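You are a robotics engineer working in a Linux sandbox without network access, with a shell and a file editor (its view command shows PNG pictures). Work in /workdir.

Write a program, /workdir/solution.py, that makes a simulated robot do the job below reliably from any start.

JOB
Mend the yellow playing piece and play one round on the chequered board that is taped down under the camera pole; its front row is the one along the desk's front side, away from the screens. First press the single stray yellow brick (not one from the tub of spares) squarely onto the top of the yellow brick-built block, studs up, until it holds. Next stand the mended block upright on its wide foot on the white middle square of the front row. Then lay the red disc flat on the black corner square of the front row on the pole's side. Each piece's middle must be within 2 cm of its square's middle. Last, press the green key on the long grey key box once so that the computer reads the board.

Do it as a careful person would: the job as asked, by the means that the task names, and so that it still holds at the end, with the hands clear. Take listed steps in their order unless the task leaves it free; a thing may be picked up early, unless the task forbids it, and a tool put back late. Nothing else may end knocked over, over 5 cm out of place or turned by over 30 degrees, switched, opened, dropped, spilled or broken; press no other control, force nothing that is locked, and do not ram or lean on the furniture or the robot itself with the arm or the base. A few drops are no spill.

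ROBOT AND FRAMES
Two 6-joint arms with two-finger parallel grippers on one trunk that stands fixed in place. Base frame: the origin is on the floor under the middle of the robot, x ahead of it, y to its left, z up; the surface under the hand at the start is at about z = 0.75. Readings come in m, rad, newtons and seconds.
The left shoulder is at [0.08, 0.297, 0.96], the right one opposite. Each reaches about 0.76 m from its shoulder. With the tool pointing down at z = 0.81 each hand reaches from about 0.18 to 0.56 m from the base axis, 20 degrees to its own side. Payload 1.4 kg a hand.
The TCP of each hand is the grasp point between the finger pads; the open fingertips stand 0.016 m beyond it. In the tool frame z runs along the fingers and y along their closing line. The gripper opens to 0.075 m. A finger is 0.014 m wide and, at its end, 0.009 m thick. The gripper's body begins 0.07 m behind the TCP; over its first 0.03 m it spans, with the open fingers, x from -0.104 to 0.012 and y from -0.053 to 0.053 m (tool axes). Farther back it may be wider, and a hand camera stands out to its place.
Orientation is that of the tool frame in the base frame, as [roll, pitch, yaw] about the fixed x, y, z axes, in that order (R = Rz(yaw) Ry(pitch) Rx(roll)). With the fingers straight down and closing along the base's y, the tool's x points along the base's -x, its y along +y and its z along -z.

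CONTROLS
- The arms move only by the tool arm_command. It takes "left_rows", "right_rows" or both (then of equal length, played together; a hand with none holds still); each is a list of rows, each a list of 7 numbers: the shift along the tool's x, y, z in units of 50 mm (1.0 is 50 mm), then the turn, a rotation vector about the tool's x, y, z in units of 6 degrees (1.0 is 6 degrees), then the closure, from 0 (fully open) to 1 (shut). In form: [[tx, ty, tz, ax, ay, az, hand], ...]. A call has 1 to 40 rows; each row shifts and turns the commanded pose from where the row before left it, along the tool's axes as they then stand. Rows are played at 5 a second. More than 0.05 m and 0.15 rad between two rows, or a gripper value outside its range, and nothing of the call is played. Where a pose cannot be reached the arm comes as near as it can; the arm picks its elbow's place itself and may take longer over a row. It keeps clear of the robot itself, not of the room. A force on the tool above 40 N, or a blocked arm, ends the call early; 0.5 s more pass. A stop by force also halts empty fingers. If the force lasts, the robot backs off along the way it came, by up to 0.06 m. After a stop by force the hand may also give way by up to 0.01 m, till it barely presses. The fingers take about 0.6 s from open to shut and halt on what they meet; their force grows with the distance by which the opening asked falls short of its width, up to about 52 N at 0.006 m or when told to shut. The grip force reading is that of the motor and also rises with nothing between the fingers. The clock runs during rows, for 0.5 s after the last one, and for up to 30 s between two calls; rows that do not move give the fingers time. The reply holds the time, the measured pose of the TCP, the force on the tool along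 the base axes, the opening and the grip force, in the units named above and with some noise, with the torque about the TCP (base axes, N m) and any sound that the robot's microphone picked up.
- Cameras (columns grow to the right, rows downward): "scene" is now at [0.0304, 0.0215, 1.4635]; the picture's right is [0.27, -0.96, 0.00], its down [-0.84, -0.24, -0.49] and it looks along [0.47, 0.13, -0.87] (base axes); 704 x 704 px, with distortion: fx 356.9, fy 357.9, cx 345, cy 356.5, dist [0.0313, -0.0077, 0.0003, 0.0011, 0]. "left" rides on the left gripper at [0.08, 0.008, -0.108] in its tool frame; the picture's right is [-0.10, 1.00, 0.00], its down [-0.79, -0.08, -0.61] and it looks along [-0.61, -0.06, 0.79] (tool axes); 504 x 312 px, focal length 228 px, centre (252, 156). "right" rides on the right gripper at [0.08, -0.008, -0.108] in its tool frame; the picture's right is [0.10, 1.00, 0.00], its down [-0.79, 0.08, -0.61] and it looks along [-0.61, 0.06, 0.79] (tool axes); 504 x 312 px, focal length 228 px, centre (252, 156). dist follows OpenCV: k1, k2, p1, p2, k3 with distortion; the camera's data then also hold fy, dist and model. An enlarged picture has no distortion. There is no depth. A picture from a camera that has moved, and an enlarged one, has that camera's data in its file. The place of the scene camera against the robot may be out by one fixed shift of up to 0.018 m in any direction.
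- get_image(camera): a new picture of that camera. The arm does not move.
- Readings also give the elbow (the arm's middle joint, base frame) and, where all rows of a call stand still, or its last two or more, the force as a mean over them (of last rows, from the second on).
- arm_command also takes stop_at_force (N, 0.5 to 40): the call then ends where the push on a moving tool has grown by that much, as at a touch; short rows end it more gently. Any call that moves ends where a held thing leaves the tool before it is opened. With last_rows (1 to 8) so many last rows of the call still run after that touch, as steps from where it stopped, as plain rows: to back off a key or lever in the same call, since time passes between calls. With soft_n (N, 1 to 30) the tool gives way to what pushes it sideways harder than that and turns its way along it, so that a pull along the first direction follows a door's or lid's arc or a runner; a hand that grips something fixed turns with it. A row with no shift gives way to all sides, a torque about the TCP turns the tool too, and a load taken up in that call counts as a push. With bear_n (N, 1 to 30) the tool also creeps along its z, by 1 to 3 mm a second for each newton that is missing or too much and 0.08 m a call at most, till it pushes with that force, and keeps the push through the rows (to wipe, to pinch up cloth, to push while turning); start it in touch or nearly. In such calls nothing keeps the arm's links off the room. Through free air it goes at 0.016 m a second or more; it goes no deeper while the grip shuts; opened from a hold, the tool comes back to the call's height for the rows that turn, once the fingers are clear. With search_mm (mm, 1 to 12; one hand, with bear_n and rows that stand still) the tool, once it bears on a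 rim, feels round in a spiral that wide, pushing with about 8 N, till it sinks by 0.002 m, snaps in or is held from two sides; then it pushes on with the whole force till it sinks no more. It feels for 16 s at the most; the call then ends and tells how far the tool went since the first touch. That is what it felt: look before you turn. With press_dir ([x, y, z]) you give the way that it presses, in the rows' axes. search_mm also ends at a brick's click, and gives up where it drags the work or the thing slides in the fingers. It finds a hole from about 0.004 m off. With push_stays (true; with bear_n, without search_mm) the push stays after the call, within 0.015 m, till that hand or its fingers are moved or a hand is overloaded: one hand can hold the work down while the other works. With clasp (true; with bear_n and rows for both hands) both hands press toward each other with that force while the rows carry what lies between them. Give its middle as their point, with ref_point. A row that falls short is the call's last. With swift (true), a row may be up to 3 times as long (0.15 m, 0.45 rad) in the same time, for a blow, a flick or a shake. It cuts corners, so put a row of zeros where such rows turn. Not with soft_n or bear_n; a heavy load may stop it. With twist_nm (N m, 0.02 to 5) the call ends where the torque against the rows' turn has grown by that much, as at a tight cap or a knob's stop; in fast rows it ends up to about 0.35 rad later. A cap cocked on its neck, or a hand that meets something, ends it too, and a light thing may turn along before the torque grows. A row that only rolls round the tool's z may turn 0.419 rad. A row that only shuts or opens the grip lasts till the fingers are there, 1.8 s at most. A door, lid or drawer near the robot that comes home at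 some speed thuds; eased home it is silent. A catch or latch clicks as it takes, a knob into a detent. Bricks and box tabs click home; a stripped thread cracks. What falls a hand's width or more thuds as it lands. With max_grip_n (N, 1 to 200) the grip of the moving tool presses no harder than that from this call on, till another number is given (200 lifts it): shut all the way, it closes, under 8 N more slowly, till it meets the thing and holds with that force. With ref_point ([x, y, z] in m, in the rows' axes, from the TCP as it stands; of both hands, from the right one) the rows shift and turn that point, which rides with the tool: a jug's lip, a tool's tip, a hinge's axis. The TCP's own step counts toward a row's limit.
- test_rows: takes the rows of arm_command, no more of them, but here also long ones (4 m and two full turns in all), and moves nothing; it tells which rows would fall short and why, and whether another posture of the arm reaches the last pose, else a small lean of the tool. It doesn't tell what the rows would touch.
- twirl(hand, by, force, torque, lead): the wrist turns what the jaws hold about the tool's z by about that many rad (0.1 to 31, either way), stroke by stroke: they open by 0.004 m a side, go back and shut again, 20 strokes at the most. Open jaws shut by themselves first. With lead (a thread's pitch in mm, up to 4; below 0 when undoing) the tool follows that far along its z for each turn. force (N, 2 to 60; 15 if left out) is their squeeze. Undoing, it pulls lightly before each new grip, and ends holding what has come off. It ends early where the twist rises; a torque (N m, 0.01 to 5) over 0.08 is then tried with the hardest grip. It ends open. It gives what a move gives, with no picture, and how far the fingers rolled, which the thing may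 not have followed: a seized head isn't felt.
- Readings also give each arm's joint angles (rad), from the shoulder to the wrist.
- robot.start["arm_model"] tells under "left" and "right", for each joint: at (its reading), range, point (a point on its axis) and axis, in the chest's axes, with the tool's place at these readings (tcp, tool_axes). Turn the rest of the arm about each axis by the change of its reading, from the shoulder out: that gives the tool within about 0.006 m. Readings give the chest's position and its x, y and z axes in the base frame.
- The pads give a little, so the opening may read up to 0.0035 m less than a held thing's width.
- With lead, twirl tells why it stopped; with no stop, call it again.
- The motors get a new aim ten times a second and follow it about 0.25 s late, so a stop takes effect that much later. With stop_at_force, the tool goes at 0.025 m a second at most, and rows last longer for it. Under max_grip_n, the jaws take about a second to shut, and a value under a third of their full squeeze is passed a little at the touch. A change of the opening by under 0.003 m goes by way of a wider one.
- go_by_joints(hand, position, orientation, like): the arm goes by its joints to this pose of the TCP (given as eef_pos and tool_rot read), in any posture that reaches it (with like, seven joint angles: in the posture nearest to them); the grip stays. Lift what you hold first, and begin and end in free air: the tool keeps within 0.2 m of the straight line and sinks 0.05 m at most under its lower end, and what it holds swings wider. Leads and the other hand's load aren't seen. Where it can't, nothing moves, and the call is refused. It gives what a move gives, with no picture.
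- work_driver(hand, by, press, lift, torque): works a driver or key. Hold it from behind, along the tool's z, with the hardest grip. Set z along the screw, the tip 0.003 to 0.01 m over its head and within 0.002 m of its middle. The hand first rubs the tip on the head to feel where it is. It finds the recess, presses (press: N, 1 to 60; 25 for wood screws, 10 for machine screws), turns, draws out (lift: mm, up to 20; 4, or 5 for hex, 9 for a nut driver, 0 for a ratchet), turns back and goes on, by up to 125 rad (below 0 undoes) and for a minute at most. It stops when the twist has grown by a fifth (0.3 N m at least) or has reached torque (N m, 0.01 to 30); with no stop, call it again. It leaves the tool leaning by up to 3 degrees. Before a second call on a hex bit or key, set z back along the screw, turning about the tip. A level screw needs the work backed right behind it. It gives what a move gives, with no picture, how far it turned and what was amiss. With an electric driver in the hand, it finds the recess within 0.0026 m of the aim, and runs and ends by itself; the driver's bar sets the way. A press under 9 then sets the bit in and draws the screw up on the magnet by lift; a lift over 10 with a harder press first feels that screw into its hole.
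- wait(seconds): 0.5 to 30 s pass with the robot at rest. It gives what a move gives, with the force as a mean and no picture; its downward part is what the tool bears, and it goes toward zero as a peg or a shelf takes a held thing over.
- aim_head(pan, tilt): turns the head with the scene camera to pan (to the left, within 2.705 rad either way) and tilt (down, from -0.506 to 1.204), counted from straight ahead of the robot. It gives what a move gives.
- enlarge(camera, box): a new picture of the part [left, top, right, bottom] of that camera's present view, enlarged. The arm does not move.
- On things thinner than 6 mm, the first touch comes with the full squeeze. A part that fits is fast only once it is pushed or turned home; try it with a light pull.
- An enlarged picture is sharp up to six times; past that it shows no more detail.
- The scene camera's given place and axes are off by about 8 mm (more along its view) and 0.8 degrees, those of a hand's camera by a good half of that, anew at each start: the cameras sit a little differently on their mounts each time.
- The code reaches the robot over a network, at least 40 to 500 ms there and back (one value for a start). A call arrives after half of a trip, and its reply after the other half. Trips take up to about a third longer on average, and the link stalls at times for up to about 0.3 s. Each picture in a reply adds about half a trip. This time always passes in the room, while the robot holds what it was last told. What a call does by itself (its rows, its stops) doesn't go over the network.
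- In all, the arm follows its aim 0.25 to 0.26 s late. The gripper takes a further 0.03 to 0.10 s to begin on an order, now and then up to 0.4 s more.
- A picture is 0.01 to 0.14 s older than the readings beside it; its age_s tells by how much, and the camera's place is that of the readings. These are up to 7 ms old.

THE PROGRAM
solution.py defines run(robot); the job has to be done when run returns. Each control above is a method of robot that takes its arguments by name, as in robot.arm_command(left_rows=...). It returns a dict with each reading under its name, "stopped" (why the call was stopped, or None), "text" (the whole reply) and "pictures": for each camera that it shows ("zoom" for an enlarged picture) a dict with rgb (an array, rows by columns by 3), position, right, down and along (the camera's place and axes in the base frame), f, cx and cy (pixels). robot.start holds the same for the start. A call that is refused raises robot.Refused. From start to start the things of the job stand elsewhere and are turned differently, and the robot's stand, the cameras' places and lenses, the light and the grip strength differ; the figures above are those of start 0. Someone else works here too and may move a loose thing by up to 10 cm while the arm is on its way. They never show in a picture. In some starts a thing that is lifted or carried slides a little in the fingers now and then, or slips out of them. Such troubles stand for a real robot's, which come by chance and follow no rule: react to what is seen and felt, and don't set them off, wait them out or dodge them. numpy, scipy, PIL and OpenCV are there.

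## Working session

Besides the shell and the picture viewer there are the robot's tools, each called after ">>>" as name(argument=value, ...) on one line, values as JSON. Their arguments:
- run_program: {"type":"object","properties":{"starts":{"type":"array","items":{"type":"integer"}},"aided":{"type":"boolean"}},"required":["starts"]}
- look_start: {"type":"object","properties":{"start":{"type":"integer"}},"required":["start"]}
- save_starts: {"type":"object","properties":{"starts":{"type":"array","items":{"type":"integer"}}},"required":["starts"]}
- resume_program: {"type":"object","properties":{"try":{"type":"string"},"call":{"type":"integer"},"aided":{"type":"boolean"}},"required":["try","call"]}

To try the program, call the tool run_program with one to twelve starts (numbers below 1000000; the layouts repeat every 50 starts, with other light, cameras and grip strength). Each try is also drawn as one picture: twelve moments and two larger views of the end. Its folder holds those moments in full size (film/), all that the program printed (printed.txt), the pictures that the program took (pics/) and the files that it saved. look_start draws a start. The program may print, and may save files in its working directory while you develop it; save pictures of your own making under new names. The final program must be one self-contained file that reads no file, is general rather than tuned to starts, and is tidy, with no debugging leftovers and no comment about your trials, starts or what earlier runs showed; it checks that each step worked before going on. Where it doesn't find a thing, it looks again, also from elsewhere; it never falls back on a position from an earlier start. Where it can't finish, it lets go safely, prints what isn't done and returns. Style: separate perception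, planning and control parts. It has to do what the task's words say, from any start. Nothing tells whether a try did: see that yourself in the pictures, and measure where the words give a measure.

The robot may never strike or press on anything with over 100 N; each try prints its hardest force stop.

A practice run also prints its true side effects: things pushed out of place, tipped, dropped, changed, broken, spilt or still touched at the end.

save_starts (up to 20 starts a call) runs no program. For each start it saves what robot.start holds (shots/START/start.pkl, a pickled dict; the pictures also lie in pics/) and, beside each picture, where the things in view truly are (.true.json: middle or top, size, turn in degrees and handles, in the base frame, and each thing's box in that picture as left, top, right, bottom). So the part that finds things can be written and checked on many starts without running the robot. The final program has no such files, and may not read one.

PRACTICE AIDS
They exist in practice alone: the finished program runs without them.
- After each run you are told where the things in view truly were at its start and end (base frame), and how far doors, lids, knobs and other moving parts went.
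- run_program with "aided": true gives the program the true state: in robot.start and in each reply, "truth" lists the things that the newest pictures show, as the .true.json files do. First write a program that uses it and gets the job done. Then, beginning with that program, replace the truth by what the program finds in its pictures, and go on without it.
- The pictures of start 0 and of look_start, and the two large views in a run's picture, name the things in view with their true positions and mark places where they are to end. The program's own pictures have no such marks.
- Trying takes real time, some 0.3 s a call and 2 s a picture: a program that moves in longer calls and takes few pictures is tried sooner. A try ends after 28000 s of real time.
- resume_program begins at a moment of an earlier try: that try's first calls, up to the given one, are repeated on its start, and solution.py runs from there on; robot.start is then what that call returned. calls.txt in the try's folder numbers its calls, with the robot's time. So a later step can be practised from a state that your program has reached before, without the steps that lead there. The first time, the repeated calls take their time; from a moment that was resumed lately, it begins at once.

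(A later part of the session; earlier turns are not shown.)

```bash
cd /workdir; ls runs | tail -15; cat runs/063_start24/trace.txt | cut -c1-220 | head -120
```

```text
061_start5
061_start9
062_start24
063_start1
063_start11
063_start13
063_start17
063_start24
063_start32
063_start36
063_start41
063_start42
063_start5
063_start6
063_start7
PRINT SCENARIO stop@24
calibrate_mount [  83.3    8.4 -108.2]
calibrate_mount [  87.9   -7.9 -114.4]
  m1 l travel<park t6 [261.8 381.8 969.7] F1.5 op75.0   
  m2 r travel<park t11 [ 263.  -379.2  968.3] F0.9 op75.3   
 p1 find_taped_board board BOARD 0.92 [714.5 -66.  728.4  -1.8   0.1  43.9]
is_taped True
 p3 find_green_key edges KEYS 0.85 [ 453.1 -230.4  777.8    2.2    0.4 -135.4]
facing_front [700.6 -43.1 753.   -0.    0.  -46.1]
find_pole [  -0. -158.   -0.]
 p6 find_pieces e89 o0.88 up1.0 BRICK 0.72 [558.7 194.1 757.8   0.   -0.   44.5]
 p6 find_pieces BLOCK NONE ['0.38', '0.32', '0.38', '0.39']
 p6 find_pieces MENDED NONE ['0.30', '0.34', '0.34', '0.32']
 p7 find_pieces BRICK NONE ['0.54', '0.56', '0.55', '0.56']
 p7 find_pieces e202 o0.89 up1.0 BLOCK 0.70 [446.6 250.7 756.3   0.    0.   21.5]
 p7 find_pieces e138 o0.87 up1.0 MENDED 0.62 [444.6 249.5 760.1   0.    0.   21.4]
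 p8 find_pieces e72 o0.93 up1.0 DISC 0.91 [256.1 -63.3 759.4   0.   -0.   -0. ]
explain_fits block [450.3 252.8 750.   -0.   -0.   21.5]; brick [564.4 196.2 750.   -0.   -0.   44.5]; disc [259.1 -64.1 750.   -0.    0.   -0. ]
plan_transfer brick left m1.10 w32 hold [-0.  19.6 90. ] goal [450.3 252.8 778.8  -0.   -0.   21.5]
  m20 l travel<sight t34 [560.  201.2 831.2] F0.1 op46.4   
 p10 sight_piece e102 o0.92 up1.0 BRICK 0.71 [571.3 179.5 753.7  -3.2  -5.5  43.7]
  m23 l straddle<grip t37 [564.6 186.7 820.2] F-1.4 op46.4   
  m24 l descend<run_in t39 [569.8 184.4 798.7] F1.9 op46.4   
  m25 l descend<run_in t41 [565.3 184.2 785.3] F1.4 op46.4   
 p11 track_piece e38 o0.72 up1.0 BRICK 0.73 [569.8 180.  753.6  -0.9  -2.4  43.1]
  m27 l sink<straddle t44 [565.7 184.  776.3] F1.7 op46.4   
 p12 track_piece e32 o0.70 up1.0 BRICK 0.74 [569.1 180.2 753.4  -0.9  -2.5  43. ]
  m29 l sink<straddle t46 [565.9 183.9 774.6] F2.3 op46.4   
  m30 l set_opening<grip t47 [564.9 183.6 771.8] F1.7 op30.2   
  m31 l rise<pick_up t49 [561.  185.  800.7] F-2.7 op30.2   
 p13 gauge_hold edges BRICK 0.75 [564.4 181.6 782.   -0.7  -0.9  43. ]
gauge_hold [ -3.4  -0.  -19.   -0.   22.8  90. ]
  m33 l travel<carry_over t54 [456.5 237.1 818.5] F-1.4 op30.2   
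 p14 gauge_hold edges BRICK 0.74 [458.  233.2 799.7   0.5   0.4  21. ]
gauge_hold [ -3.4  -0.  -19.    0.   22.8  90. ]
 p16 sight_piece e242 o0.91 up1.0 BLOCK 0.78 [457.5 237.3 752.8  -0.7  -3.7  22.1]
  m37 l descend<run_in t57 [455.4 242.8 821.3] F1.8 op30.2   
  m38 l descend<run_in t60 [452.1 242.5 812. ] F2.2 op30.2   
 p17 gauge_hold edges BRICK 0.73 [454.8 238.3 793.5  -0.6  -3.5  21.4]
gauge_hold [ -3.5  -0.  -18.8  -0.   22.9  90. ]
 p18 track_piece e211 o0.95 up1.0 BLOCK 0.76 [455.9 235.1 752.9  -1.5  -3.2  20.5]
  m41 l descend<run_in t63 [451.5 238.5 802.3] F1.7 op30.2   
  m42 l descend<run_in t66 [452.5 237.9 803.1] F1.8 op30.2   
 p19 track_piece e214 o0.93 up1.0 BLOCK 0.79 [455.7 234.  752.8  -1.6  -3.2  20.3]
  m44 l sink<seat_brick t68 [453.3 237.8 800. ] F3.9 op30.2   
 p20 gauge_seat edges BRICK 0.73 [455.9 233.2 781.6  -1.7  -3.5  20.1]
 p20 gauge_seat e223 o0.95 up1.0 BLOCK 0.80 [456.6 233.5 752.8  -1.4  -3.   19.5]
gauge_seat [ 0.5  0.7  1.2 -0.4 -0.3  0.6]
  m46 l rise<seat_brick t71 [449.3 238.5 805.9] F-2.7 op30.2   
 p21 gauge_hold edges BRICK 0.73 [451.8 233.4 787.1  -1.8  -2.6  20.1]
gauge_hold [ -3.1  -0.1 -19.4  -0.   22.8  90. ]
 p22 track_piece e223 o0.94 up1.0 BLOCK 0.79 [453.3 233.8 753.7  -1.7  -3.3  19.1]
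  m49 l descend<run_in t74 [448.8 236.8 804. ] F1.6 op30.2   
  m50 l descend<run_in t77 [448.6 236.8 804. ] F1.5 op30.2   
  m51 l descend<run_in t79 [450.3 237.4 804.3] F1.6 op30.2   
 p23 track_piece e213 o0.95 up1.0 BLOCK 0.79 [452.9 233.4 752.6  -1.6  -3.2  19. ]
  m53 l descend<run_in t82 [450.  236.8 802.8] F2.3 op30.2   
  m54 l descend<run_in t84 [448.3 236.9 802.3] F1.5 op30.2   
  m55 l descend<run_in t86 [448.5 236.8 802.5] F1.3 op30.2   
 p24 track_piece e230 o0.94 up1.0 BLOCK 0.81 [452.3 231.9 752.9  -1.8  -3.3  19.3]
  m57 l descend<run_in t89 [447.6 236.3 803.3] F1.5 op30.2   
  m58 l descend<run_in t92 [447.6 236.  801.9] F1.2 op30.2   
  m59 l descend<run_in t94 [448.6 235.5 804. ] F1.6 op30.2   
 p25 track_piece e225 o0.95 up1.0 BLOCK 0.80 [451.6 231.  752.9  -1.6  -3.1  18.5]
  m61 l sink<seat_brick t97 [448.8 234.8 800. ] F3.2 op30.2   
 p26 gauge_seat edges BRICK 0.73 [451.1 230.5 781.7  -1.5  -2.9  18.5]
 p26 gauge_seat e214 o0.94 up1.0 BLOCK 0.80 [452.1 230.4 752.6  -2.2  -3.2  18.6]
gauge_seat [ 0.3  0.2  1.3  0.7  0.1 -0.1]
  m63 l press<press_home t99 [448.  235.7 795.2] F15.4 op30.2   
  m64 l press<press_home t101 [449.5 234.1 798.4] F3.5 op30.2   
 p27 gauge_hold edges BRICK 0.72 [451.8 229.7 781.2  -1.2  -3.5  19.1]
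gauge_hold [ -3.3  -0.  -17.6   0.   23.5  90. ]
  m66 l rise<holds t104 [445.9 234.7 808.6] F-2.7 op30.2   
 p28 gauge_hold edges BRICK 0.72 [447.7 231.1 791.8  -1.   -2.4  19.1]
gauge_hold [ -3.8   0.  -16.8   0.   23.6  90. ]
 p29 track_piece e223 o0.93 up1.0 BLOCK 0.81 [448.4 230.6 762.5  -1.7  -3.1  19.3]
 p29 track_piece e216 o0.93 up1.0 BLOCK 0.81 [448.4 230.6 762.5  -1.7  -3.1  19.3]
  m69 l descend<run_in t108 [449.8 233.  804.4] F1.7 op30.2   
  m70 l sink<touch_down t109 [449.2 233.2 803.2] F1.0 op30.2   
  m71 l sink<touch_down t110 [448.6 233.  801.8] F1.6 op30.2   
  m72 l sink<touch_down t112 [448.9 232.8 801.7] F1.3 op30.2   
  m73 l sink<touch_down t113 [448.8 233.3 800.4] F1.7 op30.2   
  m74 l sink<touch_down t114 [448.9 233.  800.4] F1.3 op30.2   
  m75 l sink<touch_down t116 [449.4 233.2 799.4] F1.6 op30.2   
  m76 l sink<touch_down t117 [449.5 232.9 799.2] F2.5 op30.2   
  m77 l sink<touch_down t118 [449.6 232.7 798.9] F3.0 op30.2   
  m78 l sink<touch_down t119 [449.8 232.7 798.9] F2.1 op30.2   
  m79 l set_opening<let_go t121 [449.8 232.7 798.9] F1.3 op39.6   
  m80 l rise<release t123 [447.1 233.1 856.5] F-3.1 op39.6   
  m81 l travel<park t129 [262.9 379.3 969.4] F0.7 op39.6   
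 p31 find_pieces BRICK NONE ['0.55', '0.52', '0.59', '0.58']
 p31 find_pieces e117 o0.81 up1.0 BLOCK 0.66 [441.1 230.6 763.5   0.    0.   20.8]
 p31 find_pieces e257 o0.92 up1.0 MENDED 0.72 [441.5 230.5 763.    0.    0.   20.6]
 p32 find_pieces e70 o0.95 up1.0 DISC 0.91 [260.4 -73.4 758.9   0.   -0.   -0. ]
explain_fits mended block [449.  234.9 750.    0.    0.   20.6]; disc [263.2 -74.2 750.    0.    0.   -0. ]
PRINT Setback: stop after mending
 p34 find_pieces BRICK NONE ['0.57', '0.54', '0.57', '0.53']
 p34 find_pieces e110 o0.81 up1.0 BLOCK 0.65 [441.2 230.7 763.1   0.   -0.   20.9]
 p34 find_pieces e254 o0.91 up1.0 MENDED 0.71 [441.6 230.7 762.6   0.    0.   20.7]
 p35 find_pieces e70 o0.96 up1.0 DISC 0.91 [260.4 -73.4 759.    0.   -0.   -0. ]
explain_fits mended block [449.  234.9 750.    0.    0.   20.7]; disc [263.2 -74.2 750.   -0.   -0.   -0. ]
PRINT Not done: stand the block on its square; lay the disc on its square
cpu 21
```

```bash
cd /workdir; wc src/*.py; cat src/h_job.py
```

```text
  100   346  2823 src/a_geom.py
  181  1248  8778 src/b_shapes.py
  360  2289 19299 src/c_fit.py
  285  2022 15070 src/d_find.py
   89   551  4985 src/e_chain.py
  286  2039 15710 src/f_plan.py
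  244  1130 10093 src/g_arm.py
  418  2149 20138 src/h_job.py
 1963 11774 96896 total


LOOK_HEIGHT, CARRY_HEIGHT = 60 * MM, 35 * MM
FIRM_GRIP, GENTLE_GRIP = 200, 20                               # N
BRICK_FORCES = (14, 16, 17, 17)                                # N; bricks come apart under much more
KEY_FORCE = 5                                                  # N


class Carrier:
    """Picks up one piece with one arm, carries it and sets it down."""

    def __init__(self, arm, piece, grasp):
        self.arm, self.piece, self.grasp = arm, piece, grasp
        self.looks = piece                     # the shape that the camera looks for until the piece is held
        self.refuge = None                     # while the piece is held: where to set it down after a setback

    @property
    def pose(self):
        """The pose of the piece in the fingers."""
        return self.arm.pose @ self.grasp.hold

    @property
    def holding(self):
        return self.refuge is not None and self.arm.opening > self.grasp.width - 5 * MM

    def tool_for(self, pose):
        return pose @ inverse(self.grasp.hold)

    def tool_over(self, pose):
        """The tool's pose from which the hand camera has the piece in good view."""
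        height = LOOK_HEIGHT - TIP_HEIGHTS[self.piece] * is_upright(pose)
        return self.arm.chain.within_limits(raised(self.tool_for(pose), height))

    def sight(self, pose, obstacles):
        """Brings the open fingers over the piece and returns its pose as the hand camera sees it."""
        arm, piece, tool = self.arm, self.piece, self.tool_over(pose)
        opening = self.grasp.width + 2 * FINGER_PLAY
        if piece is DISC and not shows_tilt(piece, pose, (tool @ arm.camera.mount)[:3, 3]):
            beside = np.array([tool @ shift(Y * 90 * MM * side) for side in (-1, 1)])
            tool = beside[comfort(arm.chain, beside, opening, obstacles).argmax()]
        arm.travel(tool, obstacles, opening=opening)
        return required(sight_piece(arm.camera, self.looks, pose), f"the {piece.name} is not where it was")

    def track(self, pose):
        return required(track_piece(self.arm.camera, self.looks, [pose]), f"the {self.piece.name} is not where it was")

    def straddle(self, pose):
        """Lowers the open fingers on either side of the piece, watching it. Returns its pose."""
        arm, piece = self.arm, self.piece
        up = piece.settled(pose, np.zeros(3))[2, :3]
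        depth = ((piece.corners - apply(inverse(self.grasp.hold), Z * FINGERTIP)) @ up).max()
        arm.move(self.tool_over(pose))
        for _ in range(3):
            arm.run_in(self.tool_for(pose @ shift(up * (depth + 7 * MM))), 1.5 * MM)
            pose = self.track(pose)
            offset = (inverse(pose) @ self.pose)[:3, 3]
            miss = np.linalg.norm(np.cross(offset, up))
            if miss < 2.5 * MM:
                break
        if miss > FINGER_PLAY - 2 * MM:
            raise Setback(f"the fingers do not come over the {piece.name}")
        arm.sink(offset @ up)
        pose = self.track(pose)
        arm.sink(max((inverse(pose) @ self.pose)[:3, 3] @ up, 0))
        return pose

    def grip(self, pose, force):
        """Shuts the fingers on the piece that was sighted and returns its pose."""
        pose = self.straddle(pose)
        self.arm.set_opening(0, max_grip_n=force)
        if abs(self.arm.opening - self.grasp.width) > 5 * MM:
            raise Setback(f"the fingers missed the {self.piece.name}")
        return pose

    def pick_up(self, pose, refuge=None):
        pose = self.grip(pose, FIRM_GRIP if self.piece is BRICK else GENTLE_GRIP)
        self.refuge = pose if refuge is None else refuge
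        self.arm.rise(CARRY_HEIGHT)
        self.check_hold()

    def check_hold(self):
        """Measures anew how the piece sits in the fingers, where it may have slid."""
        if not self.holding:
            raise Setback(f"the {self.piece.name} slipped out of the fingers")
        hold = gauge_hold(self.arm.camera, self.arm.pose, self.piece, self.grasp)
        self.grasp = self.grasp._replace(hold=required(hold, f"the {self.piece.name} is askew in the fingers"))

    def carry_over(self, goal, obstacles, height=CARRY_HEIGHT):
        self.arm.travel(shift(Z * height) @ self.tool_for(goal), obstacles, apply(self.grasp.hold, self.piece.corners))
        self.check_hold()

    def set_down(self, goal, doubt=0.0):
        """Sets the piece down at a goal whose height may be off by `doubt`."""
        self.arm.run_in(self.tool_for(shift(Z * (6 * MM + doubt)) @ goal))
        self.arm.touch_down(26 * MM + 2 * doubt)
        self.release()

    def release(self):
        self.refuge = None
        self.arm.let_go()
        self.arm.rise(LOOK_HEIGHT)

    def give_up(self, obstacles):
        """Sets a piece that is still held down on its refuge. The brick may have the block hanging from it."""
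        self.arm.rise(20 * MM)
        if self.holding:
            self.arm.travel(raised(self.tool_for(self.refuge), 55 * MM), obstacles,
                            apply(self.grasp.hold, self.piece.corners))
            self.set_down(self.refuge, BLOCK.height + 5 * MM)
        else:
            self.release()


class Mender:
    """Sets the held brick on the block's studs and presses it home."""

    HOVER, TOLERANCE = 4.5 * MM, 0.8 * MM
    SIGHT_BIAS = 1.6 * MM                      # by which a block that the brick half hides is seen too high

    def __init__(self, carrier, block, seat):
        self.carrier, self.arm, self.block, self.seat = carrier, carrier.arm, block, seat
        self.correction = np.zeros(6)

    @property
    def gap(self):
        """The height of the brick over its seat."""
        return (inverse(self.block @ self.seat) @ self.carrier.pose)[2, 3]

    @property
    def tip_height(self):
        """The height of the fingertips' lowest corner over the brick's underside."""
        corners = Z * FINGERTIP + np.outer([-1, 1], X * FINGER_WIDTH / 2)
        return apply(inverse(self.carrier.grasp.hold), corners)[:, 2].min()

    def aim(self, height):
        """Where the brick should be at a height over its seat."""
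        return self.block @ self.seat @ displaced(shift(Z * height), self.correction)

    def over_seat(self, height):
        return self.carrier.tool_for(self.aim(height))

    def track_block(self, *other_guesses):
        """Finds the block anew."""
        seen = track_piece(self.arm.camera, BLOCK, [self.block, *other_guesses], BRICK.placed(self.carrier.pose))
        sight = apply(required(seen, "the block is not where it was"), Z * BLOCK.height) - self.arm.camera.pose[:3, 3]
        self.block = shift(sight * self.SIGHT_BIAS / max(-sight[2], 0.4 * np.linalg.norm(sight))) @ seen

    def approach(self, obstacles):
        """Carries the brick to just beyond the block, where it hides less of it, and then over it."""
        beyond = -unit(self.over_seat(0)[:3, 0] * [1, 1, 0]) * 10 * MM
        self.carrier.carry_over(shift(beyond) @ self.block @ self.seat, obstacles, 25 * MM)
        seen = sight_piece(self.arm.camera, BLOCK, self.block, BRICK.placed(self.carrier.pose))
        self.block = required(seen, "the block is not where it was")
        self.arm.run_in(self.over_seat(12 * MM))
        self.carrier.check_hold()
        self.track_block()

    def seat_brick(self):
        """Lowers the brick onto the block, again and again, until it lands squarely on the studs."""
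        for slack in np.linspace(1, 1.7, 12):
            self.arm.run_in(self.over_seat(self.HOVER), 0.7 * MM, 3)
            self.track_block()
            if level_distance(self.aim(self.gap)[:3, 3], self.carrier.pose[:3, 3]) > slack * 1.2 * MM:
                continue
            self.arm.sink(self.gap + 2 * MM, step=2 * MM)
            seen = gauge_seat(self.arm.camera, self.carrier.pose, self.block, self.seat)
            self.block, offset = required(seen, "the block is not in sight")
            limits = np.array([3 * MM, 3 * MM, 0, 0, 0, 2 * DEG])
            self.correction -= 0.4 * np.clip(offset, -limits, limits)
            if np.hypot(*offset[:2]) < slack * self.TOLERANCE and abs(offset[5]) < slack * 1.5 * DEG:
                return
            self.arm.rise(8 * MM, step=5 * MM)
            self.carrier.check_hold()
            self.track_block()
        raise Setback("the brick does not sit on the studs")

    def holds(self):
        """Lifts the brick a little and looks whether the block comes along. If so, sets the two down as they stood."""
        self.carrier.check_hold()
        standing = self.carrier.pose
        self.arm.rise(13 * MM, step=5 * MM)
        self.carrier.check_hold()
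        self.track_block(self.carrier.pose @ inverse(self.seat))
        if self.gap > 3.5 * MM:
            return False
        self.carrier.set_down(standing)
        return True

    def press_home(self):
        """Seats the brick and presses it, harder each time, until it holds."""
        for force in BRICK_FORCES:
            self.seat_brick()
            self.arm.press(force)
            if self.holds():
                return
            if self.tip_height < 2 * MM:
                raise Setback("the brick sits so deep in the fingers that their tips bear on the block")
        raise Setback("the brick does not hold")


VIEWPOINTS = [(0.0, 1.0, 0.38), (0.5, 0.95, 0.38), (-0.5, 0.95, 0.38), (0.0, 1.2, 0.25)]   # pan, tilt, hands' y
STRIP_VIEWPOINTS = [("left", 0.2), ("left", 0.04), ("right", -0.2), ("right", -0.04)]      # arm, hand's y
HEAD_ERROR = 45 * MM                           # a piece that is farther from where the head saw it has been moved
MOST_STEPS = 24


class Job:
    """Looks at the desk, does the first step that is still open, and looks again."""

    def __init__(self, robot):
        self.link = Link(robot)
        self.head = HeadCamera(self.link)
        self.arms = {side: Arm(self.link, side) for side in ("left", "right")}
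        self.layout = Layout({side: arm.chain for side, arm in self.arms.items()})
        self.carrier = None
        self.brick_holds = self.key_pressed = False
        self.stack_is_askew = False            # a hand has not found the brick on the block as neatly as the head had
        self.laid = set()                      # the pieces that were set down on the board, not dropped there

    def park(self, aside=VIEWPOINTS[0][2], leaving=None):
        """Takes the hands up and out of the head camera's way."""
        for arm in self.arms.values():
            y = np.sign(arm.chain.turret[1]) * aside
            goal = tool_pose([0.26, y, 0.97], np.arctan2(y - arm.chain.turret[1], 0.2))
            if arm.side != leaving and np.linalg.norm(difference(goal, arm.command)) > 0.01:
                arm.travel(goal, self.layout.obstacles())

    def head_views(self, viewpoints=VIEWPOINTS):
        for pan, tilt, aside in viewpoints:
            self.park(aside)
            self.head.aim(pan, tilt)
            yield self.head

    def strip_views(self):
        """Has the hand cameras look along the robot's foot, past shut fingers and between open ones."""
        for (side, y), opening in itertools.product(STRIP_VIEWPOINTS, (0, FULL_OPENING)):
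            self.park(leaving=side)
            self.arms[side].travel(tool_pose([0.26, y, 0.88], -np.sign(y) * np.pi / 2), self.layout.obstacles(),
                                   opening=opening)
            yield self.arms[side].camera

    def search(self, find, complaint):
        """What `find` gives from the first of the head's viewpoints at which it gives anything."""
        finds = (find(camera) for camera in self.head_views())
        return required(next((found for found in finds if found is not None), None), complaint)

    def survey(self):
        """Finds the board, its front row, the pole and the green key."""
        layout = self.layout
        board = self.head.calibrate(self.search(find_taped_board, "the taped board was not found"))
        layout.keys = self.search(find_green_key, "the green key was not found")
        layout.board = facing_front(board, layout.keys)
        layout.pole = self.search(lambda camera: find_pole(camera.look(), layout.board), "the pole was not found")

    def inspect(self):
        """Finds the loose pieces as they lie now, from as many viewpoints as it takes."""
        priors, fits = {(BRICK, BLOCK, DISC): 0}, []
        if self.layout.tried[BRICK] and not self.stack_is_askew:
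            priors[MENDED, DISC] = 50 if self.brick_holds else -10
        self.stack_is_askew = False
        for find, cameras, wanted in ((find_pieces, self.head_views(VIEWPOINTS[:1]), in_plain_sight),
                                      (find_pieces, self.strip_views(), in_blind_strip),
                                      (find_pieces, self.head_views(VIEWPOINTS[1:]), in_plain_sight),
                                      (find_heap, self.head_views(), in_plain_sight)):
            for camera in cameras:
                fits += find(camera, self.layout.board, wanted)
                pieces = explain_fits(fits, priors)
                if pieces is not None:
                    self.layout.pieces = pieces
                    self.brick_holds &= MENDED in pieces
                    return
        raise Setback("not all of the pieces were found")

    def align(self, expected, sighted):
        """Shifts all that the head has seen and will see toward where a hand found a piece. Returns the shift."""
        miss = difference(sighted, expected)[:3] * (X + Y)
        step = shift(0.6 * miss * (np.linalg.norm(miss) < HEAD_ERROR))
        self.head.offset = step @ self.head.offset
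        self.layout.displace(step)
        return step

    def work_on(self, piece):
        """Takes a piece to its goal or, where that needs preparing, moves a piece aside."""
        layout = self.layout
        transfer, final = layout.next_transfer(piece)
        required(transfer, f"the {piece.name} cannot be taken to its place")
        layout.tried[transfer.piece].append(transfer)
        self.laid.discard(transfer.piece)
        self.park(leaving=transfer.side)
        self.carrier = Carrier(self.arms[transfer.side], transfer.piece, transfer.grasp)
        if transfer.piece not in layout.pieces:
            return self.prove_stack(transfer)
        self.carrier.looks = layout.looks_of(transfer.piece)
        pose = self.carrier.sight(layout.pieces[transfer.piece], layout.obstacles())
        goal = self.align(layout.pieces[transfer.piece], pose) @ transfer.goal
        carry = self.move_aside if not final else self.mend if piece is BRICK else self.place
        carry(pose, goal)

    def move_aside(self, pose, goal):
        """Takes a piece to a free spot. There the hand will misjudge the desk's slant about as much as here."""
        carrier, piece = self.carrier, self.carrier.piece
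        goal = turned_about(goal, piece.slant(pose) - piece.slant(self.layout.pieces[piece]), goal[:3, 3])
        carrier.pick_up(pose, goal)
        carrier.carry_over(goal, self.layout.obstacles(piece))
        carrier.set_down(goal, 20 * MM)

    def mend(self, pose, goal):
        block = self.layout.pieces[BLOCK]
        self.carrier.pick_up(pose)
        mender = Mender(self.carrier, block, inverse(block) @ goal)
        mender.approach(self.layout.obstacles(BRICK))
        mender.press_home()
        self.brick_holds = True

    def prove_stack(self, transfer):
        """Takes hold of the brick where it is on the block, and presses it home unless it holds already."""
        grasp = transfer.grasp._replace(hold=transfer.grasp.hold @ inverse(BRICK_SEAT))
        stack = Carrier(self.carrier.arm, MENDED, grasp)
        try:
            block = stack.grip(stack.sight(self.layout.pieces[MENDED], self.layout.obstacles()), FIRM_GRIP)
        except Setback:
            self.stack_is_askew = True
            raise
        self.carrier.refuge = transfer.goal
        mender = Mender(self.carrier, block, BRICK_SEAT)
        if not mender.holds():
            mender.press_home()
        self.brick_holds = True

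    def place(self, pose, goal):
        """Takes a piece to the board and sets it down on it as the hand camera sees it."""
        carrier, piece, board = self.carrier, self.carrier.piece, self.layout.board
        on_board = inverse(board) @ goal
        others = [solid for other, place in self.layout.pieces.items() if other is not piece
                  for solid in other.placed(place)]
        carrier.pick_up(pose)
        carrier.carry_over(goal, self.layout.obstacles(piece))
        for spreads in ((15, 20, 25, 30, 30), (6, 15)):
            view = carrier.arm.camera.look(hidden=piece.placed(carrier.pose) + others)
            board = required(fit_board(view, board, np.array(spreads) * MM), "the hand camera does not see the board")
            carrier.arm.run_in(carrier.tool_for(shift(Z * 25 * MM) @ board @ on_board), tries=1)
        carrier.check_hold()
        carrier.set_down(board @ on_board)
        self.laid.add(piece)

    def press_key(self):
        layout = self.layout
        layout.keys = keys = self.search(find_green_key, "the green key was not found")
        merit, side, tool = plan_key_press(layout.chains, apply(keys, Z * KEY_HEIGHT), layout.obstacles(KEYS))
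        if merit < 0:
            raise Setback("the green key is out of reach")
        arm, on_keys = self.arms[side], inverse(keys) @ tool
        arm.travel(shift(Z * LOOK_HEIGHT) @ tool, layout.obstacles(), opening=0, max_grip_n=GENTLE_GRIP)
        for height in np.array([30, 10, 10, 10, 10]) * MM:
            keys = required(sight_keys(arm.camera, keys), "the green key is not where it was")
            offset = (inverse(keys) @ arm.pose - on_keys)[:3, 3]
            if np.hypot(*offset[:2]) < 3.5 * MM and offset[2] < 18 * MM:
                break
            arm.run_in(keys @ shift(Z * height) @ on_keys)
        else:
            raise Setback("the fingertips do not come over the green key")
        self.key_pressed = arm.tap(offset[2])
        if not self.key_pressed:
            raise Setback("the green key did not click")
        arm.press(KEY_FORCE)
        arm.rise(LOOK_HEIGHT + 20 * MM)

    def open_steps(self):
        """The steps that are not done, each with the call that does it."""
        placed = set(filter(self.layout.is_placed, self.laid))
        steps = [("press the brick onto the block", lambda: self.work_on(BRICK), self.brick_holds),
                 ("stand the block on its square", lambda: self.work_on(MENDED), MENDED in placed),
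                 ("lay the disc on its square", lambda: self.work_on(DISC), DISC in placed),
                 ("press the green key", self.press_key, self.key_pressed)]
        return [(name, call) for name, call, done in steps if not done]

    def recover(self):
        """Sets down anything held and lifts the hands off the desk."""
        if self.carrier is not None and self.carrier.refuge is not None:
            self.carrier.give_up(self.layout.obstacles(self.carrier.piece))
        for arm in self.arms.values():
            arm.let_go()
            if arm.pose[2, 3] < DESK_LEVEL + 0.08:
                arm.rise(LOOK_HEIGHT)

    def advance(self):
        """Does the first step that is still open. Returns whether there is more to do."""
        self.recover()
        if self.layout.pole is None:
            self.survey()
        self.inspect()
        steps = self.open_steps()
        if not steps or self.key_pressed:
            return False
        steps[0][1]()
        return True

    def withdraw(self):
        self.recover()
        self.park()


def persist(action, rounds):
    """Repeats an action, through setbacks, until it has no more to do or the rounds are used up."""
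    for _ in range(rounds):
        try:
            if not action():
                return
        except Setback as setback:
            print(f"Setback: {setback}")


def run(robot):
    job = Job(robot)
    persist(job.advance, MOST_STEPS)
    persist(job.withdraw, 3)
    left = [name for name, _ in job.open_steps()]
    print("Not done: " + "; ".join(left) if left else "All steps are done.")
```

```bash
cd /workdir; ls runs/063_start24 runs/063_start24/pics runs/063_start24/film; cat runs/063_start24/calls.txt | sed -n 55,90p | cut -c1-250; cat dev/w.py; cat dev/t71.py
```

```text
runs/063_start24:
calls.txt
film
film.png
log.pkl
pics
printed.txt
solution.py
trace.txt

runs/063_start24/film:
00_0s.png
01_12s.png
02_17s.png
03_21s.png
04_34s.png
05_54s.png
06_66s.png
07_82s.png
08_104s.png
09_123s.png
10_131s.png
11_138s.png

runs/063_start24/pics:
000_left.json
000_left.png
000_right.json
000_right.png
000_scene.json
000_scene.png
006_scene.json
006_scene.png
007_scene.json
007_scene.png
008_zoom.json
008_zoom.png
010_scene.json
010_scene.png
011_scene.json
011_scene.png
012_zoom.json
012_zoom.png
014_scene.json
014_scene.png
015_scene.json
015_scene.png
017_scene.json
017_scene.png
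018_scene.json
018_scene.png
019_zoom.json
019_zoom.png
020_zoom.json
020_zoom.png
021_zoom.json
021_zoom.png
025_left.json
025_left.png
026_zoom.json
026_zoom.png
031_zoom.json
031_zoom.png
033_zoom.json
033_zoom.png
038_zoom.json
038_zoom.png
041_zoom.json
041_zoom.png
042_left.json
042_left.png
043_zoom.json
043_zoom.png
047_zoom.json
047_zoom.png
048_zoom.json
048_zoom.png
052_zoom.json
052_zoom.png
054_zoom.json
054_zoom.png
057_zoom.json
057_zoom.png
058_zoom.json
058_zoom.png
063_zoom.json
063_zoom.png
068_zoom.json
068_zoom.png
073_zoom.json
073_zoom.png
076_zoom.json
076_zoom.png
079_zoom.json
079_zoom.png
082_zoom.json
082_zoom.png
083_zoom.json
083_zoom.png
102_scene.json
102_scene.png
103_scene.json
103_scene.png
104_zoom.json
104_zoom.png
105_zoom.json
105_zoom.png
107_scene.json
107_scene.png
108_scene.json
108_scene.png
109_zoom.json
109_zoom.png
110_zoom.json
110_zoom.png
55 86.5 s arm_command
56 86.7 s enlarge
57 89.4 s arm_command
58 91.7 s arm_command
59 94.0 s arm_command
60 94.3 s enlarge
61 96.6 s arm_command
62 96.8 s enlarge
63 99.3 s arm_command
64 101.4 s arm_command
65 101.6 s enlarge
66 104.0 s arm_command
67 104.2 s enlarge
68 104.7 s enlarge
69 107.5 s arm_command
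70 108.8 s arm_command
71 110.2 s arm_command
72 111.5 s arm_command
73 112.8 s arm_command
74 114.1 s arm_command
75 115.5 s arm_command
76 116.8 s arm_command
77 118.1 s arm_command
78 119.4 s arm_command
79 120.7 s arm_command
80 123.3 s arm_command
81 128.9 s arm_command
82 130.1 s aim_head
83 130.3 s get_image
84 130.6 s get_image
85 131.0 s enlarge
86 133.2 s enlarge
87 134.7 s aim_head
88 134.8 s get_image
89 135.2 s get_image
90 135.6 s enlarge
# python3 w.py run[:start] sel cols scale [nofits] [fullsize]: montage of logged views with fits
import pickle,sys,glob; sys.path.insert(0,'/workdir/dev'); from mont import *
ims=[]
for spec in sys.argv[1].split('+'):
  for d in sorted(glob.glob("/workdir/runs/%03d_start%s"%(int(spec.split(":")[0]),(spec.split(":")+["*"])[1]))):
    P=[l for l in pickle.load(open(d+'/log.pkl','rb'))['log'] if l['kind']=='pic']
    sel=sys.argv[2].split(',') if len(sys.argv)>2 and sys.argv[2] else None
    if sel: sel=[x for s in sel for x in ([str(i) for i in range(int(s.split('-')[0]),int(s.split('-')[1])+1)] if '-' in s else [s])]
    for k,l in enumerate(P):
      if sel is None or l['tag'] in sel or str(k) in sel:
        im=cv2.imdecode(l['view']['rgb'],1)
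        if (len(sys.argv)<=5 or sys.argv[5]=='f') and l['fits']:
            f=max(l['fits'],key=lambda f:f[0])
            for u in f[3]: cv2.circle(im,tuple(np.round(np.clip(u,-999,999)*16).astype(int)),6 if im.shape[0]<400 else 20,(0,90,255),-1,cv2.LINE_AA,4)
        if im.shape[0]>312: im=cv2.resize(im,(312,312),interpolation=cv2.INTER_AREA) if len(sys.argv)<=6 else im
        cv2.putText(im,'s%s p%d %s %s'%(d.split('start')[1],k,l['tag'][:11],' '.join('%.2f'%f[0] for f in l['fits'])),(4,16),0,0.5,(0,255,255),1); ims.append(im)
mont(ims,int(sys.argv[3]) if len(sys.argv)>3 else 4,'/workdir/dev/m1.png',float(sys.argv[4]) if len(sys.argv)>4 else 0.8)
import sys; sys.path.insert(0,'/workdir/dev')
from lib50 import *
import os
R=[]
for d in sorted(glob.glob('/workdir/runs/0[3456]*_start*')):
    n=int(d.split('/')[-1][:3]); s=int(d.split('start')[1])
    if n<48 or n==62 or not os.path.exists(d+'/trace.txt'): continue
    T=open(d+'/trace.txt').read().split('\n')
    idx=[i for i,t in enumerate(T) if 'press<press_home' in t]
    groups=[]
    for i in idx:
        if groups and i==groups[-1][-1]+1: groups[-1].append(i)
        else: groups.append([i])
    for k,g in enumerate(groups):
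        num=lambda t: np.array(list(map(float,re.findall(r'-?\d+\.?\d*',t[t.index('['):]))))
        hs=[t for t in T[:g[0]] if t.startswith('gauge_hold [')]
        h=num(hs[-1]); op=float(re.search(r'op([\d.]+)',T[g[0]]).group(1))
        a=np.radians(h[4]); 
        # FINGERS_DOWN@H: piece z axis = (sin a,0,cos a); tip points (x,0,-16)
        up=np.array([np.sin(a),0,np.cos(a)])
        mid=(np.array([0,0,-16.])-h[:3])@up; low=mid-7*abs(np.sin(a))
        F=max(float(re.search(r'F(-?[\d.]+)',T[i]).group(1)) for i in g)
        R.append((low,mid,h[4],op,n,s,k,F,any('snap' in T[i] for i in g)))
R.sort()
for r in R:
    if r[6]==0 or r[0]<2: print('low %.1f mid %.1f lean %.0f op %.0f run %d:%d k%d F%.1f %s'%r[:8]+'' if False else 'low %.1f mid %.1f lean %.0f op %.0f %d:%d k%d F%.1f %s'%(*r[:8],'SNAP' if r[8] else '--------'))
```

```bash
cd /workdir; cat src/g_arm.py; cat dev/mk.sh; ls dev | head -200
```

```text
# ======================================================================================
# Control
# ======================================================================================

FULL_OPENING = 75 * MM
ROW_SHIFT, ROW_TURN = 50 * MM, 6 * DEG
DEAD_BANDS = np.array([0.012, 0.02, 0.02, 0.016, 0.014, 0.016])      # rad that a command turns before its joint does
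TOUCH_FORCE = 1.1                              # N; just more than the joints' friction varies


class Setback(Exception):
    """A step went wrong; after a fresh look it can be tried again."""


def required(value, complaint):
    if value is None:
        raise Setback(complaint)
    return value


class Link:
    """The robot together with its latest readings."""

    def __init__(self, robot):
        self.robot = robot
        self.readings = robot.start

    def act(self, control, **arguments):
        try:
            self.readings = getattr(self.robot, control)(**arguments)
        except self.robot.Refused as refusal:
            raise Setback(f"{control} was refused: {refusal}") from refusal
        return self.readings

    def heard(self, sound):
        return sound in self.readings.get("heard", "")

    def picture(self, camera, box=None):
        if box is None:
            return self.robot.get_image(camera=camera)["pictures"][camera]
        return self.robot.enlarge(camera=camera, box=[float(edge) for edge in box])["pictures"]["zoom"]


class Camera:
    """A camera whose `pose` and `hidden` solids the subclass supplies."""

    def __init__(self, link, name):
        self.link, self.name = link, name
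        self.lens = link.robot.start["pictures"][name]

    def look(self, point=None, span=None, hidden=()):
        """The whole view or, if asked, an enlarged one of so much around a point."""
        box = None
        if point is not None:
            whole = View(self.lens, self.pose)
            half = np.clip(span * whole.scale_at(point) / whole.size[1], 1 / 6, 1) * whole.size / 2
            middle = np.clip(whole.project(point) + 0.5, half, whole.size - half)
            box = np.clip([middle - half, middle + half], 0, whole.size).ravel()
        return View(self.link.picture(self.name, box), self.pose, [*self.hidden, *hidden])


class HeadCamera(Camera):
    """The scene camera on the robot's head."""

    hidden, tilt_error = (), 0.0

    def __init__(self, link):
        super().__init__(link, "scene")
        self.offset, self.correction = np.eye(4), np.eye(4)        # of the head's place, of the camera's mount

    @property
    def pose(self):
        return self.offset @ View.stated_pose(self.lens) @ self.correction

    def aim(self, pan, tilt):
        self.link.act("aim_head", pan=pan, tilt=tilt)
        self.lens = self.link.picture(self.name)

    def calibrate(self, board):
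        """Corrects the camera's pose so that a board it has seen lies level and at its known height."""
        seen_from = self.pose
        fix = turned_about(np.eye(4), np.cross(board[:3, 2], Z), seen_from[:3, 3])
        fix = shift(seen_from[:3, 2] * (BOARD_LEVEL - (fix @ board)[2, 3]) / seen_from[2, 2]) @ fix
        self.correction = self.correction @ inverse(seen_from) @ fix @ seen_from
        return fix @ board


class HandCamera(Camera):
    """The camera on a gripper, its mount calibrated against the fingers."""

    tilt_error = 4 * DEG

    def __init__(self, arm):
        super().__init__(arm.link, arm.side)
        self.arm = arm
        self.mount = calibrate_mount(self.lens, arm.pose, arm.opening)

    @property
    def pose(self):
        return self.arm.pose @ self.mount

    @property
    def hidden(self):
        return gripper_solids(self.arm.pose, self.arm.opening)


class Arm:
    """One arm with its gripper and hand camera."""

    def __init__(self, link, side):
        self.link, self.side = link, side
        self.chain = Chain(link.robot.start, side)
        self.command, self.closure = self.pose, 0.0
        self.camera = HandCamera(self)
        self.run_lag, self.free_force = None, 0.0

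    def _reading(self, name):
        return np.array(self.link.readings[f"{self.side}_{name}"], float)

    @property
    def pose(self):
        return frame(Rotation.from_euler("xyz", self._reading("tool_rot")).as_matrix(), self._reading("eef_pos"))

    @property
    def opening(self):
        return float(self._reading("opening"))

    @property
    def jacobian(self):
        return self.chain.forward(self._reading("joint angles")[MOVING_JOINTS])[1]

    @property
    def lag(self):
        """The step from the tool to its command."""
        return difference(self.command, self.pose)

    @property
    def force(self):
        """The upward force on the tool, with the joints' friction in it."""
        averaged = f"{self.side}_mean force" in self.link.readings
        return self._reading("mean force" if averaged else "wrist_force")[2]

    @property
    def push(self):
        """The force with which the tool has come to press down since the last run-in."""
        return self.force - self.free_force

    def follow(self, poses, opening=None, **options):
        """Plays one row to each pose."""
        if opening is not None:
            self.closure = float(np.clip(1 - opening / FULL_OPENING, 0, 1))
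        for first in range(0, len(poses), 40):
            way = [self.command, *poses[first:first + 40]]
            steps = [inverse(a) @ b for a, b in zip(way, way[1:])]
            rows = [np.r_[step[:3, 3] / ROW_SHIFT, rotvec(step[:3, :3]) / ROW_TURN, self.closure].tolist()
                    for step in steps]
            reply = self.link.act("arm_command", **{f"{self.side}_rows": rows}, **options)
            self.command = way[-1]
            if reply["stopped"] or "out of reach" in reply["text"]:
                self.command, self.run_lag = self.pose, None
                raise Setback(reply["stopped"] or f"the {self.side} arm cannot go there")

    def move(self, *goals, step=25 * MM, **options):
        """Goes in straight lines from goal to goal and comes to rest."""
        poses = [self.command]
        for goal in goals:
            poses += straight_way(poses[-1], goal, step)
        self.follow(poses[1:] + poses[-1:] * 2, **options)

    def travel(self, goal, obstacles, load=np.zeros((0, 3)), **options):
        """Goes to a goal, keeping the gripper and the corners of its load clear of the obstacles."""
        points, self.run_lag = np.r_[gripper_points(self.opening), load], None
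        self.move(*plan_route(self.chain, self.command, goal, points, obstacles), step=35 * MM, **options)

    def rise(self, height, step=10 * MM):
        """Goes up from where the tool is, past the joints' friction and clear of their limits."""
        way = straight_way(self.command, raised(self.pose, height + 5 * MM), step)
        self.follow([self.chain.within_limits(pose) for pose in way + way[-1:] * 2])

    def sink(self, depth, step=5 * MM):
        self.move(shift(-Z * depth) @ self.command, step=step)

    def set_opening(self, opening, **options):
        self.follow([self.command] * 2, opening=opening, **options)

    def let_go(self):
        """Opens the fingers a little if they are shut on something."""
        if self.closure == 1 and self.opening > 2 * MM:
            self.set_opening(self.opening + FINGER_PLAY + 2 * MM)

    def descend(self, aim):
        """Ends on a command from above, every joint arriving from the same side as in a move straight down."""
        rates = np.linalg.solve(self.jacobian, np.r_[-Z, 0, 0, 0])
        sides = np.where(abs(rates) > 0.3, np.sign(rates), 1)
        retreat = -self.jacobian @ (rates * 6 * MM + sides * DEAD_BANDS)
        retreat[2] = max(retreat[2], 10 * MM)
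        self.move(*(displaced(aim, retreat * share) for share in (1, 1, 0.6, 0.3, 0.1, 0)))

    def run_in(self, goal, tolerance=2 * MM, tries=2):
        """Comes to rest on a goal. In a descent the joints' friction leaves a steady lag, which is made up for."""
        if self.run_lag is None:
            self.descend(shift(Z * 4 * MM) @ goal)
            self.run_lag = self.lag
        for _ in range(tries):
            self.descend(displaced(goal, self.run_lag))
            self.run_lag = self.run_lag + 0.55 * (self.lag - self.run_lag)
            miss = difference(goal, self.pose)
            if np.hypot(*miss[:2]) < tolerance and abs(miss[2]) < 2 * MM and np.linalg.norm(miss[3:]) < 1 * DEG:
                break
        self.free_force = self.force

    def touch_down(self, limit):
        """After a run-in, sinks by small steps until the tool bears lightly on something, and eases off again.
        The load is judged both from the force reading and from the stretch of the joints' springs."""
        free_lag, stiffness = self.lag[2], 1 / (self.jacobian[2] ** 2 / JOINT_STIFFNESS).sum()
        for _ in np.arange(0, limit, MM):
            self.sink(MM)
            stretch = free_lag - self.lag[2]
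            if (self.push + stiffness * stretch) / 2 > TOUCH_FORCE:
                return self.sink(-stretch)
        raise Setback("the hand met nothing on its way down")

    def press(self, force):
        """Pushes straight down until a force is reached or a snap is heard, and eases off again.
        The joints' springs are stretched no other way."""
        touching = self.command
        for gain in (1, 0.7, 0.7, 0.7, 0.7):
            if self.push > force - 1.5:
                break
            torques = self.jacobian.T @ np.r_[-Z * (force - self.push) * gain, 0, 0, 0]
            self.move(displaced(self.command, self.jacobian @ (torques / JOINT_STIFFNESS)), step=10 * MM)
            if self.link.heard("snap"):
                break
        self.move(touching, step=10 * MM)

    def tap(self, gap):
        """After a run-in, sinks by the gap and then by small steps until a key clicks. Returns whether one did."""
        for depth in [gap] + [2 * MM] * 8:
            self.sink(depth, step=3 * MM)
            if self.link.heard("click"):
                return True
        return False
#!/bin/bash
# mk.sh [experiment] : builds solution.py (with the logger)
cd /workdir; cat src/*.py ${1:+dev/rs.py dev/$1} dev/logx.py > solution.py; python3 -c "import ast;ast.parse(open('solution.py').read())"
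__pycache__
an1.py
an2.py
an3.py
e1.py
e2.py
exp.py
fing.py
fing2.py
fing3.py
finger.pkl
fit.py
fit2.py
kin.py
lay.py
ld.py
lib.py
lib50.py
logx.py
m1.png
m2.png
mk.sh
mkf.py
mont.py
o1.txt
p60.py
p61.py
pl.py
presses.pkl
px.pkl
reg.py
rp.py
rs.py
seat.py
seat.sh
sub.py
summ.py
t1.py
t10.py
t11.py
t12.py
t13.py
t14.py
t15.py
t16.py
t17.py
t18.py
t19.py
t2.py
t20.py
t21.py
t22.py
t23.py
t24.py
t25.py
t26.py
t27.py
t28.py
t29.py
t3.py
t30.py
t31.py
t32.py
t33.py
t4.py
t40.py
t41.py
t42.py
t43.py
t5.py
t50.pkl
t50.py
t51.py
t52.py
t53.py
t54.py
t55.py
t56.py
t6.py
t60.py
t61.py
t62.py
t63.py
t64.py
t65.py
t66.py
t67.py
t7.py
t70.py
t71.py
t72.py
t73.py
t74.py
t8.py
t9.py
tr.sh
v.py
w.py
x0.py
x1.py
x2.py
x20.py
x21.py
x22.py
x3.py
x30.py
x31.py
x32.py
x4.py
x5.py
x50.py
x51.py
x52.py
x53.py
x6.py
x60.py
xf.py
xf_gen.py
```

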